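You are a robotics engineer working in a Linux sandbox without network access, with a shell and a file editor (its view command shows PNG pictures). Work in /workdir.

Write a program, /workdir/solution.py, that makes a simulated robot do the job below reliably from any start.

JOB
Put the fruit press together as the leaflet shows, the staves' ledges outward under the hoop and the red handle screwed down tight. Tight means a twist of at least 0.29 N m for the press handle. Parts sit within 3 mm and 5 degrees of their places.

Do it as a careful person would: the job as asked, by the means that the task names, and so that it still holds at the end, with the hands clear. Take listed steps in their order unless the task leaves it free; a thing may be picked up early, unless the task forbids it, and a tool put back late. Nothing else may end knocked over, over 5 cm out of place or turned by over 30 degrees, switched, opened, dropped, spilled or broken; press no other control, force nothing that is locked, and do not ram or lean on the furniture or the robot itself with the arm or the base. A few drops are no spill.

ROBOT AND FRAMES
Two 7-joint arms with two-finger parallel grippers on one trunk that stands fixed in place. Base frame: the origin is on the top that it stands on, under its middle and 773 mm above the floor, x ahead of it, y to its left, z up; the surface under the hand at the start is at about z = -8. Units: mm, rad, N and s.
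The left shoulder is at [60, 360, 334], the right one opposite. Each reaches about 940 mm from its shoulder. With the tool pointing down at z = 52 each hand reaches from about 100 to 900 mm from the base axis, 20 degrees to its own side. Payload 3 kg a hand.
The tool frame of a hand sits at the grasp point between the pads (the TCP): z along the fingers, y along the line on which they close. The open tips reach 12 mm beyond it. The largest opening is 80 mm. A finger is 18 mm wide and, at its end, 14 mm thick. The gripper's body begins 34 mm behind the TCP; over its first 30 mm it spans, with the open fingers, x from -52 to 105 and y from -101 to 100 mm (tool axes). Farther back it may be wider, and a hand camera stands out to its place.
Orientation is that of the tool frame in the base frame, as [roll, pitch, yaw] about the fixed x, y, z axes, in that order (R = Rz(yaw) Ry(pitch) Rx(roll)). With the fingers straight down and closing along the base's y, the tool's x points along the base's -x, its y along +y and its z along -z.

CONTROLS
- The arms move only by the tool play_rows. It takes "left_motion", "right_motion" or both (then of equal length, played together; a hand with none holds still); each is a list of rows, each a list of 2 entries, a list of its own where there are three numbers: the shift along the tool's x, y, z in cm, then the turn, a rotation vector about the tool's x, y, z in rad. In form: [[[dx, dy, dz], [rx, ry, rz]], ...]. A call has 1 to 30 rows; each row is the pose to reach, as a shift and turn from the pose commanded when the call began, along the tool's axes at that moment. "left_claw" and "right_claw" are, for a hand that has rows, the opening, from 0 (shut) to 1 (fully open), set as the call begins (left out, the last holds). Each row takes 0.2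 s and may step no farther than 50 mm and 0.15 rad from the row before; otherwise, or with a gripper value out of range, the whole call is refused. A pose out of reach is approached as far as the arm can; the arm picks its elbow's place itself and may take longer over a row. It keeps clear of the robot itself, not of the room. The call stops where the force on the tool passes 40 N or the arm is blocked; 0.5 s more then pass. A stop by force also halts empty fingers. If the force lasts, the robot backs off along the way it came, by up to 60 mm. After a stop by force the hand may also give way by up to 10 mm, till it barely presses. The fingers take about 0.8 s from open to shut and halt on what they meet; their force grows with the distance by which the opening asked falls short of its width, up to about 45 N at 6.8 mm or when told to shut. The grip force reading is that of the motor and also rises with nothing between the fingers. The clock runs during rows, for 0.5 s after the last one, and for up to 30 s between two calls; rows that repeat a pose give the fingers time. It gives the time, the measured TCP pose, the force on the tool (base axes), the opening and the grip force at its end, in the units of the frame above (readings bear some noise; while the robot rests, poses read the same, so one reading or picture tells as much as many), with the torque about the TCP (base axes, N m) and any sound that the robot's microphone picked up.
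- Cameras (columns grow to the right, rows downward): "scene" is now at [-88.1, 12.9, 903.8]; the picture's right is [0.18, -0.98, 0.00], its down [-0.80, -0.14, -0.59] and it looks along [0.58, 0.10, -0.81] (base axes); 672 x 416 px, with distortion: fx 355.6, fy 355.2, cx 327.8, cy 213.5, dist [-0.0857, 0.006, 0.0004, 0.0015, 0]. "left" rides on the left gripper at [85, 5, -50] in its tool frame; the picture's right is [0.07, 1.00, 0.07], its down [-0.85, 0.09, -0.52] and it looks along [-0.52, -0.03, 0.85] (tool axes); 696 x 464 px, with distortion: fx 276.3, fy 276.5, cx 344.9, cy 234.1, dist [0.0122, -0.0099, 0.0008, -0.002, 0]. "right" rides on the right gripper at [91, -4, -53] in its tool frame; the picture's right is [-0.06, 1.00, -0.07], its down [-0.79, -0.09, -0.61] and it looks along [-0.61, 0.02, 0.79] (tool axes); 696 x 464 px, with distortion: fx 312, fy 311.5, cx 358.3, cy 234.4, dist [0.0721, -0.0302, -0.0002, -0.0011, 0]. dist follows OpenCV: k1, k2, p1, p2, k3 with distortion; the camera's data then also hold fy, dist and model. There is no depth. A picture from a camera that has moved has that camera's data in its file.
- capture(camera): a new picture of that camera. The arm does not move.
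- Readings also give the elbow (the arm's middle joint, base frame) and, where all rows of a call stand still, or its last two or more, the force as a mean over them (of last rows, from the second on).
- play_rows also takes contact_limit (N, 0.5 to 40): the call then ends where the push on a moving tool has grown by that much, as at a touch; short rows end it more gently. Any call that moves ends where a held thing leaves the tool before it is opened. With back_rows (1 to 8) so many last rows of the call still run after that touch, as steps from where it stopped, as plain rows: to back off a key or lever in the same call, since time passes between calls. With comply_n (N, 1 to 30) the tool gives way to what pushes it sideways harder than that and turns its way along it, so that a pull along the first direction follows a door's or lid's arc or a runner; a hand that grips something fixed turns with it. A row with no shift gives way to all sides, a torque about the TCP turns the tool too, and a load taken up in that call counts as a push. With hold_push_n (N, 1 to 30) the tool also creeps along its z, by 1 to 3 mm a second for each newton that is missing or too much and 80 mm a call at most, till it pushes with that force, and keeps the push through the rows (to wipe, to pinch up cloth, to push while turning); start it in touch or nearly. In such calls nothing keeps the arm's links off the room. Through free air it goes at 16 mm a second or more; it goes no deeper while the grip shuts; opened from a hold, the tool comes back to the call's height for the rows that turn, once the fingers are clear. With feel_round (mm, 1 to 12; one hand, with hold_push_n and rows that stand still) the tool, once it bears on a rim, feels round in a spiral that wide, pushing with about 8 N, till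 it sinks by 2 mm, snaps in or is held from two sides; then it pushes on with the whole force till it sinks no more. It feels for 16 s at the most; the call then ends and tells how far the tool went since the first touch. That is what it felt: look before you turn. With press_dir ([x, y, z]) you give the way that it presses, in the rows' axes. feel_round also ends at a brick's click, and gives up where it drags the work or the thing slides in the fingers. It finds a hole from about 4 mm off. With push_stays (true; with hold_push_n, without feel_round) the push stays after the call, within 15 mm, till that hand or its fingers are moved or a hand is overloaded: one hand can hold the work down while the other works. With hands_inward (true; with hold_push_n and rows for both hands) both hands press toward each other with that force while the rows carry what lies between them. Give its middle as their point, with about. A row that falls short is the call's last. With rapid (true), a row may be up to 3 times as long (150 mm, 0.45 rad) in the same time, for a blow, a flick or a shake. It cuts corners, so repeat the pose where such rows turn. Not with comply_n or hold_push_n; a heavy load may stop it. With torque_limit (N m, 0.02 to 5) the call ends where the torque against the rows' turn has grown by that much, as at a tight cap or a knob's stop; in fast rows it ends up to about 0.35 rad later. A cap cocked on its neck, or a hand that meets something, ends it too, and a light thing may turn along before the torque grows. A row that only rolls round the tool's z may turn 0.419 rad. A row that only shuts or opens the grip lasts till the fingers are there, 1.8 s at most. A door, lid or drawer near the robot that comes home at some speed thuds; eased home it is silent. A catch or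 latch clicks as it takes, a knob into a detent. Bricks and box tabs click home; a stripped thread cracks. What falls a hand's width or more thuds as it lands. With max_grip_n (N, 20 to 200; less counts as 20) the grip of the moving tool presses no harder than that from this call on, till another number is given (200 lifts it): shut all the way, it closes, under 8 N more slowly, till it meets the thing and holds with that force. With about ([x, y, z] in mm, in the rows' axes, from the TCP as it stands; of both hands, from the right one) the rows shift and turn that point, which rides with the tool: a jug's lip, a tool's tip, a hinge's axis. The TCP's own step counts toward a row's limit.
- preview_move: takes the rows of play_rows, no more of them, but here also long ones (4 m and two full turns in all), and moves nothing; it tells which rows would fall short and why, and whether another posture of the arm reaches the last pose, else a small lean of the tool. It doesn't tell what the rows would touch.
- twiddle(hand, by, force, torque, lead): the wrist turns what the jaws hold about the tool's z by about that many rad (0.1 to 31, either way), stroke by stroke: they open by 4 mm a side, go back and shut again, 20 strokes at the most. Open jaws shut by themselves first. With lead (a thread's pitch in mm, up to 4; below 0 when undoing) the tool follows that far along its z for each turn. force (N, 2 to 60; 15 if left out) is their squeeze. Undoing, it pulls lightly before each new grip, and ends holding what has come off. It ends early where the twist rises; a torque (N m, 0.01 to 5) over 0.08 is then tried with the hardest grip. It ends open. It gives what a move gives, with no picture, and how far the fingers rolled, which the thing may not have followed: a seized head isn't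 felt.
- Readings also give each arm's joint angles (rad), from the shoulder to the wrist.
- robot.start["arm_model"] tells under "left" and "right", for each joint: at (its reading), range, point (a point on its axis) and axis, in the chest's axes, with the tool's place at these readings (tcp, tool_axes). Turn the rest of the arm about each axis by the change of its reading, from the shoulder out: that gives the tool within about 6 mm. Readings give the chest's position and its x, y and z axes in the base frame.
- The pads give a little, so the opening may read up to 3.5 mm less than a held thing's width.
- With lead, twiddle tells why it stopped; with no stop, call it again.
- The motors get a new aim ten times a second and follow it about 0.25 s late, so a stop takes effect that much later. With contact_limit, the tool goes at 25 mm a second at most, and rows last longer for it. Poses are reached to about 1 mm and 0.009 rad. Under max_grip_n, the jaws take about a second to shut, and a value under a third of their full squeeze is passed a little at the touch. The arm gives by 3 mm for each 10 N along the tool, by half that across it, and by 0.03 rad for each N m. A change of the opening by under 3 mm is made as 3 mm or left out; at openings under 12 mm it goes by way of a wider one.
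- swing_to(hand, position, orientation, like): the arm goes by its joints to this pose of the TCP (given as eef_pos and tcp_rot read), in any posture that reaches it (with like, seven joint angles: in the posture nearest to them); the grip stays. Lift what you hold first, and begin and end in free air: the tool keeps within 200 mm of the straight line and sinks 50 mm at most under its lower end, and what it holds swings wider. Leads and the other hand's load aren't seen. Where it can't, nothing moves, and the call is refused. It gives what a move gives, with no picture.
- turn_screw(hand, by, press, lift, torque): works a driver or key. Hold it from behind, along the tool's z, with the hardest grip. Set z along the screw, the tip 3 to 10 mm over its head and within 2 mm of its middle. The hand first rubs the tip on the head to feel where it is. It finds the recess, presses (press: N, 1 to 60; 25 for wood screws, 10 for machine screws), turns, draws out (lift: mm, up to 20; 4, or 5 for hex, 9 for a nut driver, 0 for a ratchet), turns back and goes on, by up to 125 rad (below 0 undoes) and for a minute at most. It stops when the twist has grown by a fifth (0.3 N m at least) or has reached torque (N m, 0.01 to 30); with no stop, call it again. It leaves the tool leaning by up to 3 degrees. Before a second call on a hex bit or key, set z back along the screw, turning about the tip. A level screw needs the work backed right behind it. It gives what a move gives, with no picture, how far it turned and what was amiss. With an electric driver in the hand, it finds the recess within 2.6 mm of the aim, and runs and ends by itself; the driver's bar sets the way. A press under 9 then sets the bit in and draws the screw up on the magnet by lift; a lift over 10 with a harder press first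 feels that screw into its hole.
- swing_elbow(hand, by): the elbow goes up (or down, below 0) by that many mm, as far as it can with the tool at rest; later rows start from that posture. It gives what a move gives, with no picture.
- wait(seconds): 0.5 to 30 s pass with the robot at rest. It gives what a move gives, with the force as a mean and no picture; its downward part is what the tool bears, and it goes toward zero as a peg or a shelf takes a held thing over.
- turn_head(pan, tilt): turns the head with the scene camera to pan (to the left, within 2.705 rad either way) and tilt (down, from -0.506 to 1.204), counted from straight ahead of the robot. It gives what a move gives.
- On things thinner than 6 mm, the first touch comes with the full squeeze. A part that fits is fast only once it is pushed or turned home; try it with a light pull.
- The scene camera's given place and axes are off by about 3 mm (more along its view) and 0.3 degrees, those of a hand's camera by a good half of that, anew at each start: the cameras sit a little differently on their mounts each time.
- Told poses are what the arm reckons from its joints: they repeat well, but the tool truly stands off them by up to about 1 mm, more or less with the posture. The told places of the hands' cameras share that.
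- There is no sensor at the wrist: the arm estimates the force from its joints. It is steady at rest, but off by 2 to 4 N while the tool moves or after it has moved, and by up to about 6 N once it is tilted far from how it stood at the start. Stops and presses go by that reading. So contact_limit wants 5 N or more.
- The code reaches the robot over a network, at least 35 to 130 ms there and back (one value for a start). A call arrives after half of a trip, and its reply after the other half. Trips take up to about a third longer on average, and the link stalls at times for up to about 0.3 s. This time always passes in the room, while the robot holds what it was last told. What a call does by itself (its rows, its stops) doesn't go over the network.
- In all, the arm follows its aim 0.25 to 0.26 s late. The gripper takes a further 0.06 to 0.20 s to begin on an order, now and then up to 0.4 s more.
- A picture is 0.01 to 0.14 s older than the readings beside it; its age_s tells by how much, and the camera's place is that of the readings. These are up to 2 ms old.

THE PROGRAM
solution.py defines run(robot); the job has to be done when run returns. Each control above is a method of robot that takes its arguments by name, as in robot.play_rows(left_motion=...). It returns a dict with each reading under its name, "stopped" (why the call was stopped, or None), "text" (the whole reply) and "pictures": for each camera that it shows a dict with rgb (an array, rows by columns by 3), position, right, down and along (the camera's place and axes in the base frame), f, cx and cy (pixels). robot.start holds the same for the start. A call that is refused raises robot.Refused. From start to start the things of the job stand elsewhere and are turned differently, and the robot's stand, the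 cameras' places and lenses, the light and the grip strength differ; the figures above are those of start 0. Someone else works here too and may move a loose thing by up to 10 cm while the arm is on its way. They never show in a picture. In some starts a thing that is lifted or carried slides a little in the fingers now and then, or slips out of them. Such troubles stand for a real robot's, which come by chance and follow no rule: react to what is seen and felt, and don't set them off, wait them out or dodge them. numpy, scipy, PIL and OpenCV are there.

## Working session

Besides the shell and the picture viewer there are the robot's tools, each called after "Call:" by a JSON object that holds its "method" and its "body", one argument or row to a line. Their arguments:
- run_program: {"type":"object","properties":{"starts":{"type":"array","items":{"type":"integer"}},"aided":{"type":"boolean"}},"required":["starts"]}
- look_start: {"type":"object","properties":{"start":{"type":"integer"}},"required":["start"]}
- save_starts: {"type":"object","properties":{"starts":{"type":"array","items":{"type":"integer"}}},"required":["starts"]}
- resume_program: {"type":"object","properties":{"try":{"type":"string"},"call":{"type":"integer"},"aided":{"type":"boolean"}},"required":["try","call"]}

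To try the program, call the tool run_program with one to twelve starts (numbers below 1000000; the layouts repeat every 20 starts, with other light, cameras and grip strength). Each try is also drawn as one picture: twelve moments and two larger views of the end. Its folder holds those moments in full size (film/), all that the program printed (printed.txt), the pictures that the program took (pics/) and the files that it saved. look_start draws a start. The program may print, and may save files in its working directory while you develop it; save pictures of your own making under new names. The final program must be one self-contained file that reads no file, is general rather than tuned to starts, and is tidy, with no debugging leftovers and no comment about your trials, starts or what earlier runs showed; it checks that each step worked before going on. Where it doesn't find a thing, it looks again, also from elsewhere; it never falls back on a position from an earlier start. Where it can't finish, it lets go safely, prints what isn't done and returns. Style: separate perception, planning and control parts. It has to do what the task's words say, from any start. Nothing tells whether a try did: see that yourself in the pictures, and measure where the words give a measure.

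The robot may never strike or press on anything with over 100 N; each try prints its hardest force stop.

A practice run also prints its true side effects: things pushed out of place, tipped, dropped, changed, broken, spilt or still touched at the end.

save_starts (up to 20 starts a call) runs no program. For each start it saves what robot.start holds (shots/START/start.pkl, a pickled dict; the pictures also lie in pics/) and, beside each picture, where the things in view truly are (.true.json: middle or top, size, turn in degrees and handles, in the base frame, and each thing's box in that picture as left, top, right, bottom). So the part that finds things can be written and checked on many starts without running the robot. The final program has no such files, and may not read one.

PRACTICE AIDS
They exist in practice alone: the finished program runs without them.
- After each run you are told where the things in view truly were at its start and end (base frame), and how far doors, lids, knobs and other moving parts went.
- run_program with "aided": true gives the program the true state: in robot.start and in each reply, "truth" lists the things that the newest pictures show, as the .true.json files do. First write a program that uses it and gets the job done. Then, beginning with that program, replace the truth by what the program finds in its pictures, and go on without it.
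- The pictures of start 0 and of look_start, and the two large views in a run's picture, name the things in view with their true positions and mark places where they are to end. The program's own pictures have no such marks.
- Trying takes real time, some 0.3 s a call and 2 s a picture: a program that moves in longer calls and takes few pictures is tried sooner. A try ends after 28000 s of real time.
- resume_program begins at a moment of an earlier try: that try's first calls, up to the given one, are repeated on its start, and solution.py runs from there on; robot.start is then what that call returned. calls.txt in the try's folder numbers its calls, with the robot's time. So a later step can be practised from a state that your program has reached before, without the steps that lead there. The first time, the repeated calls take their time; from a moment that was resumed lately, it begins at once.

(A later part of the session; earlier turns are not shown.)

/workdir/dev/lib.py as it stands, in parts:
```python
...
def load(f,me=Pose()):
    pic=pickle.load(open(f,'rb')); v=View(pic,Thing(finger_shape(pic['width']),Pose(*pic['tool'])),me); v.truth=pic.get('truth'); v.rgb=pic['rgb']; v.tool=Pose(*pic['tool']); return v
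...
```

View /workdir/v/a.png

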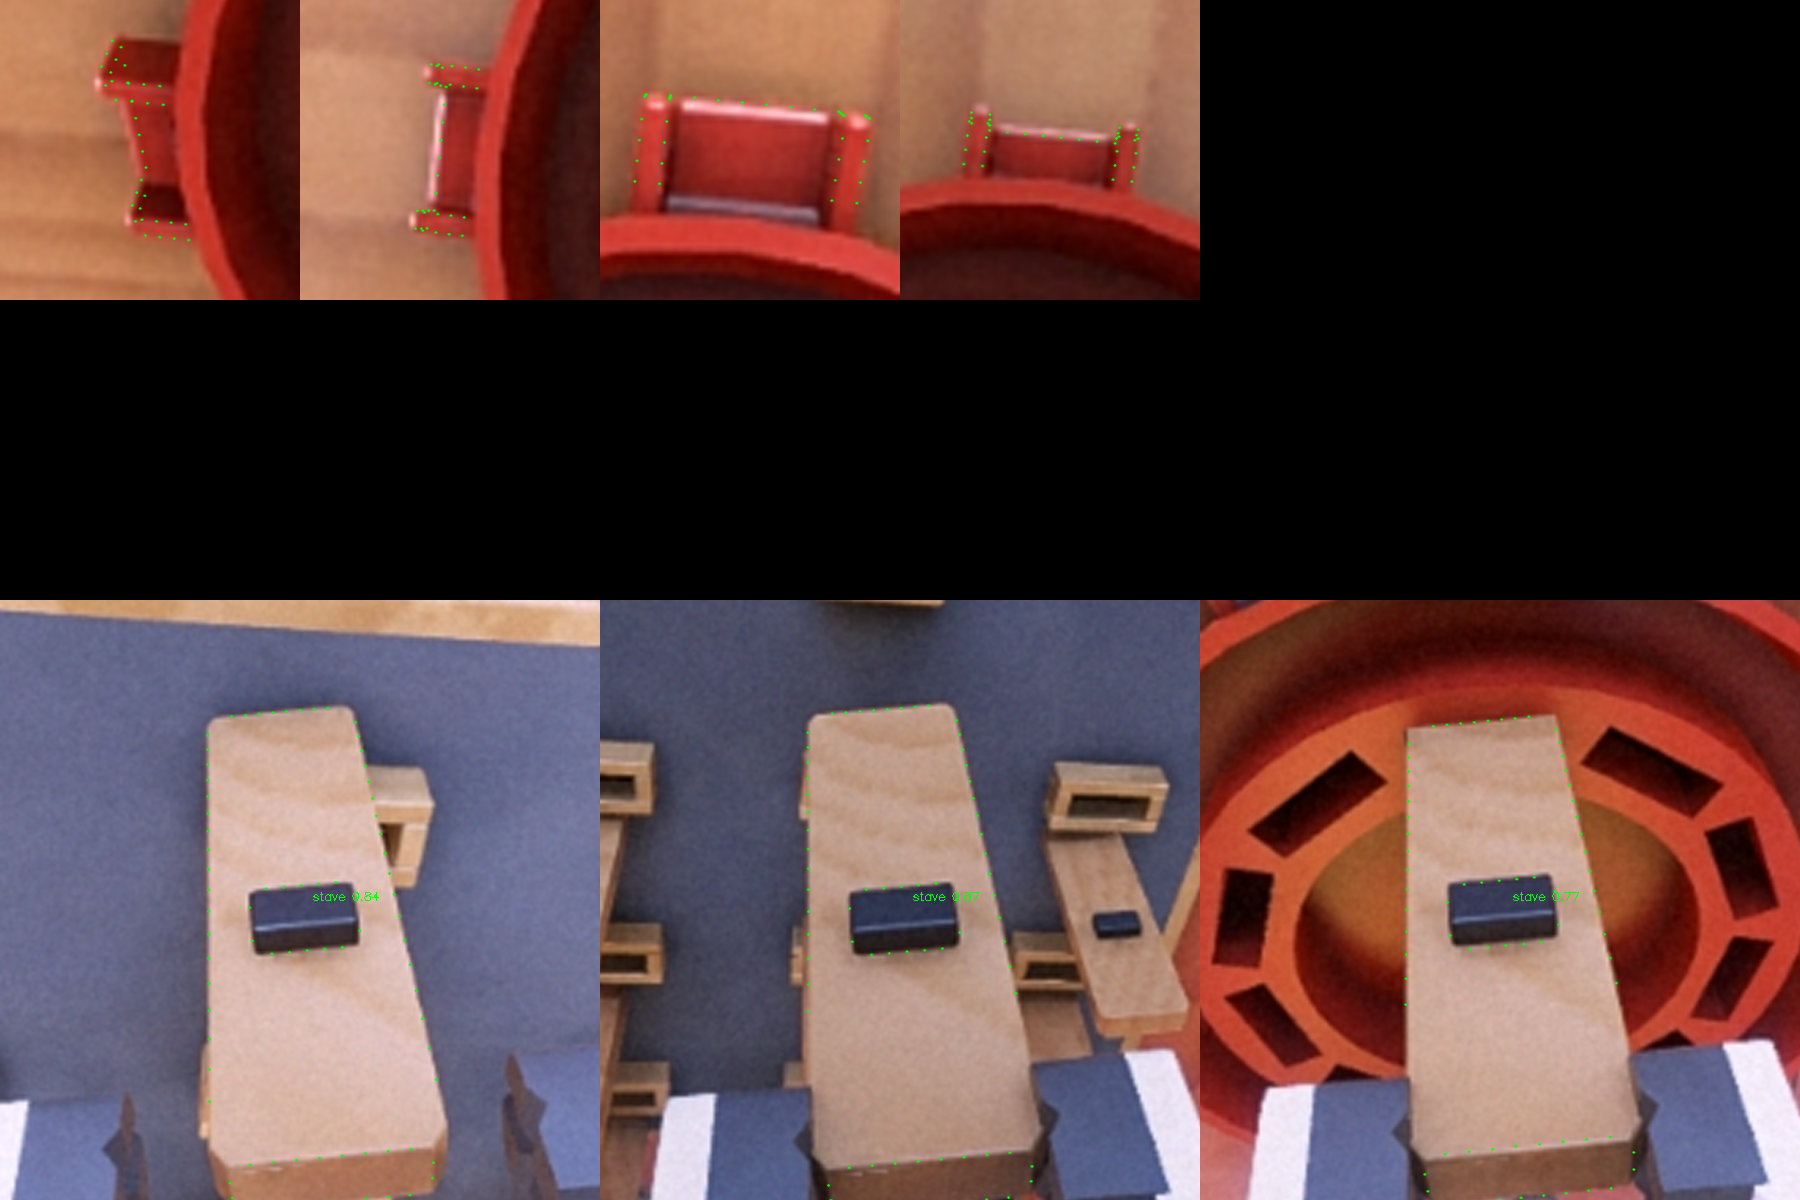

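```bash
cd /workdir; cat dev/e6.py dev/e7.py; cut -c1-210 runs/011_start0/printed.txt | tail -50; cut -c1-200 runs/010_start0/printed.txt | tail -40
```

```text
def run(robot):
    d = D2(robot); h = 'left'; C = np.array([565.42, 47.67, 0]); Z = np.array([0, 0, 1.])
    d.touch(h, d.cmd[h][0] - 20 * Z)
    def roll(by, n, dz=0, **kw):
        o = d.upd(robot.play_rows(left_motion=[[[0, 0, dz * k / n / 10], [0, 0, by * k / n]] for k in range(1, n + 1)], **kw)); d.say(h, o, 'roll %.2f' % by)
        x = {k: v for k, v in o.items() if k not in robot.start and 'joints' not in k and k != 'truth' and k not in KEYS and 'stopped' not in k}
        if x: print(x)
        return o
    KEYS = set(d.last)
    d.cap(h, 'a0')
    roll(.78, 4, .2); roll(.79, 4, .2)
    done = False
    for k in range(12):
        d.grip(h, 80); roll(-np.pi, 8); d.grip(h, 0)
        for j in range(4):
            o = roll(np.pi / 4, 4, .2, torque_limit=.5)
            if o['stopped'] or o['left_torque'][2] > .45: done = True; break
        if done: break
    d.cap(h, 'a1'); print(d.truth('fruit press pan'))
    for k in range(10): roll(.03, 2)
    d.cap(h, 'a2'); print(d.truth('fruit press pan'))
    d.grip(h, 80)
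    o = d.upd(robot.wait(seconds=1)); d.say(h, o)
    d.cap(h, 'a3')
def run(robot):
    d = D2(robot); h = 'left'
    KEYS = set(d.last)
    def roll(by, n, dz=0, **kw):
        o = d.upd(robot.play_rows(left_motion=[[[0, 0, dz * k / n / 10], [0, 0, by * k / n]] for k in range(1, n + 1)], **kw)); d.say(h, o, 'roll %.2f' % by)
        x = {k: v for k, v in o.items() if k not in robot.start and 'joints' not in k and k != 'truth' and k not in KEYS and 'stopped' not in k}
        print('      ', x, [(t['centre'], t['yaw']) for t in d.truth('fruit press pan')])
        return o
    for k in range(9): roll(.04, 2)
    roll(0, 3, 6)
    for k in range(7): roll(.04, 2)
    d.cap(h, 'a')
    d.grip(h, 80)
roll 0.04 left t=245.5 [565.7, 48.3, 138.3] [3.141, -0.002, 0.955] F [-0.6, -0.7, 0.0] T [0.01, 0.21, 0.75] w 25.4 44.8 None
       {} [([570.0, 49.0, 67.0], 110.0)]
roll 0.04 left t=246.6 [565.7, 48.2, 138.2] [-3.14, 0.0, 0.911] F [-0.6, 0.4, 0.5] T [0.19, 0.35, 0.88] w 25.4 45.2 None
       {} [([570.0, 49.0, 67.0], 110.0)]
roll 0.04 left t=247.6 [565.1, 48.3, 138.2] [-3.14, 0.0, 0.871] F [-1.5, -0.9, 0.6] T [-0.43, -0.12, 0.4] w 25.4 45.1 None
       {} [([570.0, 49.0, 67.0], 109.0)]
roll 0.04 left t=248.6 [565.5, 48.7, 138.3] [-3.14, -0.002, 0.834] F [0.3, -2.4, 0.0] T [0.02, -0.04, 0.56] w 25.4 44.8 None
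       {} [([570.0, 49.0, 67.0], 107.0)]
roll 0.04 left t=249.6 [565.0, 48.7, 138.3] [3.14, -0.005, 0.789] F [-0.2, -2.7, -1.0] T [0.01, 0.01, 0.5] w 25.4 45.1 None
       {} [([570.0, 50.0, 67.0], 105.0)]
roll 0.04 left t=250.6 [565.0, 49.1, 138.3] [-3.141, -0.002, 0.747] F [-0.3, -1.2, -1.4] T [0.22, 0.13, 0.69] w 25.4 45.2 None
       {} [([570.0, 50.0, 67.0], 103.0)]
roll 0.04 left t=251.6 [564.8, 49.0, 138.3] [-3.14, 0.0, 0.714] F [-0.2, -1.0, -1.3] T [0.3, 0.15, 0.49] w 25.4 44.8 None
       {} [([570.0, 50.0, 67.0], 102.0)]
roll 0.04 left t=252.6 [565.2, 49.4, 138.3] [-3.141, -0.004, 0.672] F [-1.9, 2.0, -1.0] T [0.14, 0.06, 0.44] w 25.4 45.3 None
       {} [([571.0, 50.0, 67.0], 100.0)]
roll 0.04 left t=253.6 [565.5, 48.9, 138.4] [-3.142, -0.002, 0.633] F [0.9, -1.2, -1.3] T [-0.02, 0.25, 0.35] w 25.4 44.7 None
       {} [([571.0, 50.0, 67.0], 98.0)]
roll 0.00 left t=254.8 [565.4, 48.8, 138.3] [-3.141, -0.003, 0.632] F [-4.7, 3.1, 10.5] T [-0.47, 0.11, 0.37] w 25.4 44.6 None
       {} [([571.0, 50.0, 67.0], 98.0)]
roll 0.04 left t=255.8 [565.4, 48.8, 138.3] [-3.142, -0.005, 0.6] F [-6.4, 2.4, 12.1] T [-0.2, 0.16, 0.8] w 25.4 44.5 None
       {} [([571.0, 50.0, 67.0], 98.0)]
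roll 0.04 left t=256.8 [565.4, 48.8, 138.3] [3.14, -0.007, 0.565] F [-4.8, 1.8, 11.7] T [0.36, 0.32, 0.78] w 25.4 45.0 None
       {} [([571.0, 50.0, 67.0], 98.0)]
roll 0.04 left t=257.8 [565.5, 48.8, 138.2] [3.14, -0.009, 0.525] F [-4.8, 3.2, 11.8] T [-0.16, 0.29, 0.79] w 25.4 45.4 None
       {} [([571.0, 50.0, 67.0], 98.0)]
roll 0.04 left t=258.9 [566.2, 48.9, 138.2] [3.14, -0.005, 0.489] F [-2.6, 2.2, 11.7] T [-0.05, 0.14, 0.94] w 25.5 45.1 None
       {} [([572.0, 50.0, 67.0], 97.0)]
roll 0.04 left t=259.9 [566.2, 48.8, 138.2] [3.14, -0.009, 0.452] F [-3.6, 2.6, 13.1] T [0.02, 0.25, 0.93] w 25.5 44.9 None
       {} [([572.0, 50.0, 67.0], 97.0)]
roll 0.04 left t=260.9 [566.4, 48.8, 138.0] [3.138, -0.011, 0.407] F [-3.2, 1.3, 11.5] T [0.09, 0.2, 0.99] w 25.6 45.1 None
       {} [([572.0, 49.0, 67.0], 95.0)]
roll 0.04 left t=261.9 [566.7, 48.8, 137.9] [3.138, -0.009, 0.375] F [-2.2, 1.8, 11.6] T [-0.01, 0.15, 1.09] w 25.6 45.1 None
       {} [([572.0, 49.0, 67.0], 94.0)]
grip left t=263.9 [566.5, 48.5, 137.9] [3.138, -0.009, 0.37] F [0.3, -0.4, -0.6] T [0.03, 0.18, 0.03] w 80.0 0.1 None
roll -3.14 left t=195.3 [565.1, 48.8, 141.7] [-3.14, 0.004, -2.76] F [-0.5, 1.3, -0.7] T [-0.14, 0.2, -0.12] w 80.0 0.1 None
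grip left t=196.7 [565.6, 47.5, 141.8] [-3.14, 0.005, -2.77] F [1.9, -2.0, -0.3] T [-0.07, 0.05, -0.04] w 25.5 45.1 None
roll 0.79 left t=198.1 [565.6, 47.1, 141.6] [-3.14, 0.005, 2.729] F [1.5, -1.5, 1.6] T [-0.3, 0.4, 0.03] w 25.5 44.8 None
roll 0.79 left t=199.6 [565.3, 47.0, 141.4] [-3.14, 0.005, 1.944] F [2.0, -6.5, 1.6] T [0.0, 0.54, -0.08] w 25.5 45.2 None
roll 0.79 left t=201.0 [564.8, 47.0, 141.2] [3.14, 0.0, 1.155] F [4.0, -5.0, 0.5] T [-0.08, 0.38, 0.12] w 25.5 44.8 None
roll 0.79 left t=202.4 [564.6, 47.2, 141.3] [3.14, 0.0, 0.367] F [-3.2, -1.4, 1.8] T [-0.18, 0.1, 0.14] w 25.4 44.5 None
grip left t=203.8 [565.3, 48.5, 139.9] [3.141, 0.001, 0.374] F [-1.0, 1.0, -1.1] T [-0.16, 0.02, 0.2] w 80.0 0.0 None
roll -3.14 left t=206.0 [564.9, 48.8, 140.3] [-3.14, 0.003, -2.763] F [-1.5, 0.3, -1.3] T [-0.27, -0.06, -0.04] w 80.0 0.1 None
grip left t=207.4 [565.5, 47.2, 140.8] [-3.14, 0.005, -2.768] F [0.1, -3.1, -0.7] T [-0.16, 0.1, -0.06] w 25.6 45.1 None
roll 0.79 left t=208.8 [565.5, 47.0, 140.7] [-3.14, 0.005, 2.73] F [0.4, -3.0, -1.5] T [0.03, 0.08, 0.06] w 25.6 45.1 None
roll 0.79 left t=210.2 [565.3, 46.8, 140.5] [-3.14, 0.004, 1.943] F [0.7, -3.0, -0.2] T [-0.13, -0.01, -0.05] w 25.6 45.0 None
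roll 0.79 left t=211.7 [565.1, 46.8, 140.3] [-3.141, 0.004, 1.154] F [2.9, -2.9, 0.3] T [-0.06, 0.43, 0.16] w 25.6 45.5 None
roll 0.79 left t=213.1 [564.7, 47.2, 140.0] [3.14, -0.002, 0.367] F [2.2, -2.5, 1.0] T [-0.16, 0.16, 0.02] w 25.6 45.0 None
grip left t=214.5 [565.0, 48.4, 139.9] [-3.141, 0.0, 0.377] F [0.8, 0.8, 1.1] T [-0.24, 0.34, 0.0] w 80.0 0.1 None
roll -3.14 left t=216.7 [565.2, 48.2, 139.9] [-3.14, 0.004, -2.763] F [0.6, 0.0, -0.6] T [-0.3, 0.11, -0.13] w 80.0 0.1 None
grip left t=218.1 [565.4, 47.5, 140.0] [-3.14, 0.003, -2.768] F [1.6, -2.5, 0.2] T [0.0, 0.07, -0.02] w 25.6 45.4 None
roll 0.79 left t=219.6 [565.4, 47.1, 139.8] [-3.14, 0.004, 2.728] F [0.3, -2.8, -1.5] T [-0.07, 0.08, 0.01] w 25.6 45.1 None
roll 0.79 left t=221.0 [565.3, 46.8, 139.6] [-3.142, 0.005, 1.939] F [2.0, -5.3, -0.1] T [-0.01, 0.34, -0.06] w 25.6 45.5 None
roll 0.79 left t=222.5 [564.9, 46.8, 139.5] [-3.141, 0.002, 1.155] F [2.1, -3.9, -0.5] T [-0.03, 0.17, 0.03] w 25.6 45.0 None
roll 0.79 left t=224.0 [564.6, 46.9, 139.3] [3.142, -0.004, 0.368] F [-1.2, -4.0, -0.9] T [-0.11, 0.02, -0.07] w 25.6 45.1 None
grip left t=225.8 [564.6, 47.0, 139.2] [3.142, -0.004, 0.367] F [0.5, -1.3, -1.1] T [-0.05, 0.13, -0.12] w 79.6 0.1 None
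roll -3.14 left t=228.1 [565.3, 48.7, 139.1] [-3.14, 0.0, -2.761] F [-0.6, -0.1, -0.6] T [-0.13, 0.06, 0.08] w 79.6 0.0 None
grip left t=229.5 [565.2, 47.2, 138.8] [3.142, 0.002, -2.766] F [1.0, -3.4, -0.9] T [0.11, 0.07, 0.1] w 25.6 45.1 None
roll 0.79 left t=230.9 [565.2, 47.1, 138.7] [-3.14, 0.001, 2.731] F [1.8, -2.2, 0.1] T [0.14, 0.29, 0.07] w 25.6 44.8 None
roll 0.79 left t=232.3 [565.1, 47.1, 138.5] [-3.14, 0.001, 1.946] F [0.5, -2.0, -1.4] T [-0.08, 0.35, 0.07] w 25.6 44.8 None
roll 0.79 left t=234.3 [565.2, 47.7, 138.4] [3.138, 0.0, 1.259] F [1.4, -1.7, -0.7] T [-0.16, 0.14, -0.11] w 25.1 44.3 stopped in row 4 (left hand): the torque grew by the amount asked; the commanded 
[{'name': 'fruit press pan', 'centre': [570.0, 49.0, 67.0], 'size': [164.0, 175.0, 150.0], 'yaw': 110.0, 'tilt': 0, 'foot_top_z': [-8.0, 142.0]}]
roll 0.03 left t=235.4 [565.0, 47.9, 138.3] [-3.141, 0.002, 1.256] F [-3.2, -2.3, 0.6] T [-0.16, 0.02, 0.39] w 25.0 45.5 None
roll 0.03 left t=236.4 [565.1, 48.3, 138.3] [3.14, 0.003, 1.222] F [0.6, -2.6, 0.4] T [0.03, 0.3, 0.25] w 25.2 45.3 None
roll 0.03 left t=237.4 [565.5, 48.4, 138.5] [3.14, 0.005, 1.196] F [0.7, -0.8, 0.0] T [0.01, 0.48, 0.22] w 25.2 44.8 None
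roll 0.03 left t=238.4 [565.7, 48.6, 138.5] [3.14, 0.004, 1.165] F [-0.1, 1.4, 0.1] T [-0.13, 0.32, 0.31] w 25.3 44.9 None
roll 0.03 left t=239.5 [565.7, 48.6, 138.4] [3.138, -0.002, 1.134] F [0.1, 1.5, -1.3] T [-0.17, 0.07, 0.38] w 25.3 45.0 None
roll 0.03 left t=240.5 [565.7, 48.6, 138.4] [3.14, 0.0, 1.099] F [1.0, 1.2, -0.7] T [-0.26, 0.08, 0.21] w 25.2 45.2 None
roll 0.03 left t=241.5 [565.9, 48.7, 138.4] [3.141, 0.0, 1.073] F [0.9, 2.4, -0.1] T [-0.09, 0.51, 0.14] w 25.2 44.9 None
roll 0.03 left t=242.5 [565.9, 48.7, 138.5] [3.141, 0.0, 1.042] F [-1.6, 2.3, 1.4] T [-0.12, 0.43, 0.04] w 25.0 44.9 None
roll 0.03 left t=243.5 [565.9, 49.0, 138.5] [-3.141, 0.0, 1.014] F [0.4, -0.2, -0.2] T [-0.08, 0.4, 0.37] w 25.2 45.4 None
roll 0.03 left t=244.5 [565.7, 48.8, 138.5] [3.141, 0.0, 0.986] F [-0.2, -0.3, -0.8] T [-0.11, 0.37, 0.58] w 25.3 45.3 None
[{'name': 'fruit press pan', 'centre': [570.0, 49.0, 67.0], 'size': [164.0, 175.0, 150.0], 'yaw': 110.0, 'tilt': 0, 'foot_top_z': [-8.0, 142.0]}]
grip left t=246.1 [565.7, 48.8, 138.5] [3.141, 0.0, 0.969] F [0.1, 0.3, -0.7] T [-0.16, 0.23, 0.03] w 80.0 0.0 None
 left t=247.7 [565.8, 48.8, 138.5] [3.141, 0.0, 0.969] F [0.3, 0.3, -0.8] T [-0.16, 0.24, 0.03] w 80.0 0.1 None
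```

```bash
cd /workdir; python3 - <<'E'
import pickle,cv2,numpy as np
im=pickle.load(open('runs/012_start3/leaflet.pkl','rb'))['rgb'][::-1,::-1,::-1]
cv2.imwrite('v/a.png',cv2.resize(im,None,fx=2.4,fy=2.4,interpolation=cv2.INTER_CUBIC))
E
```

```text
(no output)
```

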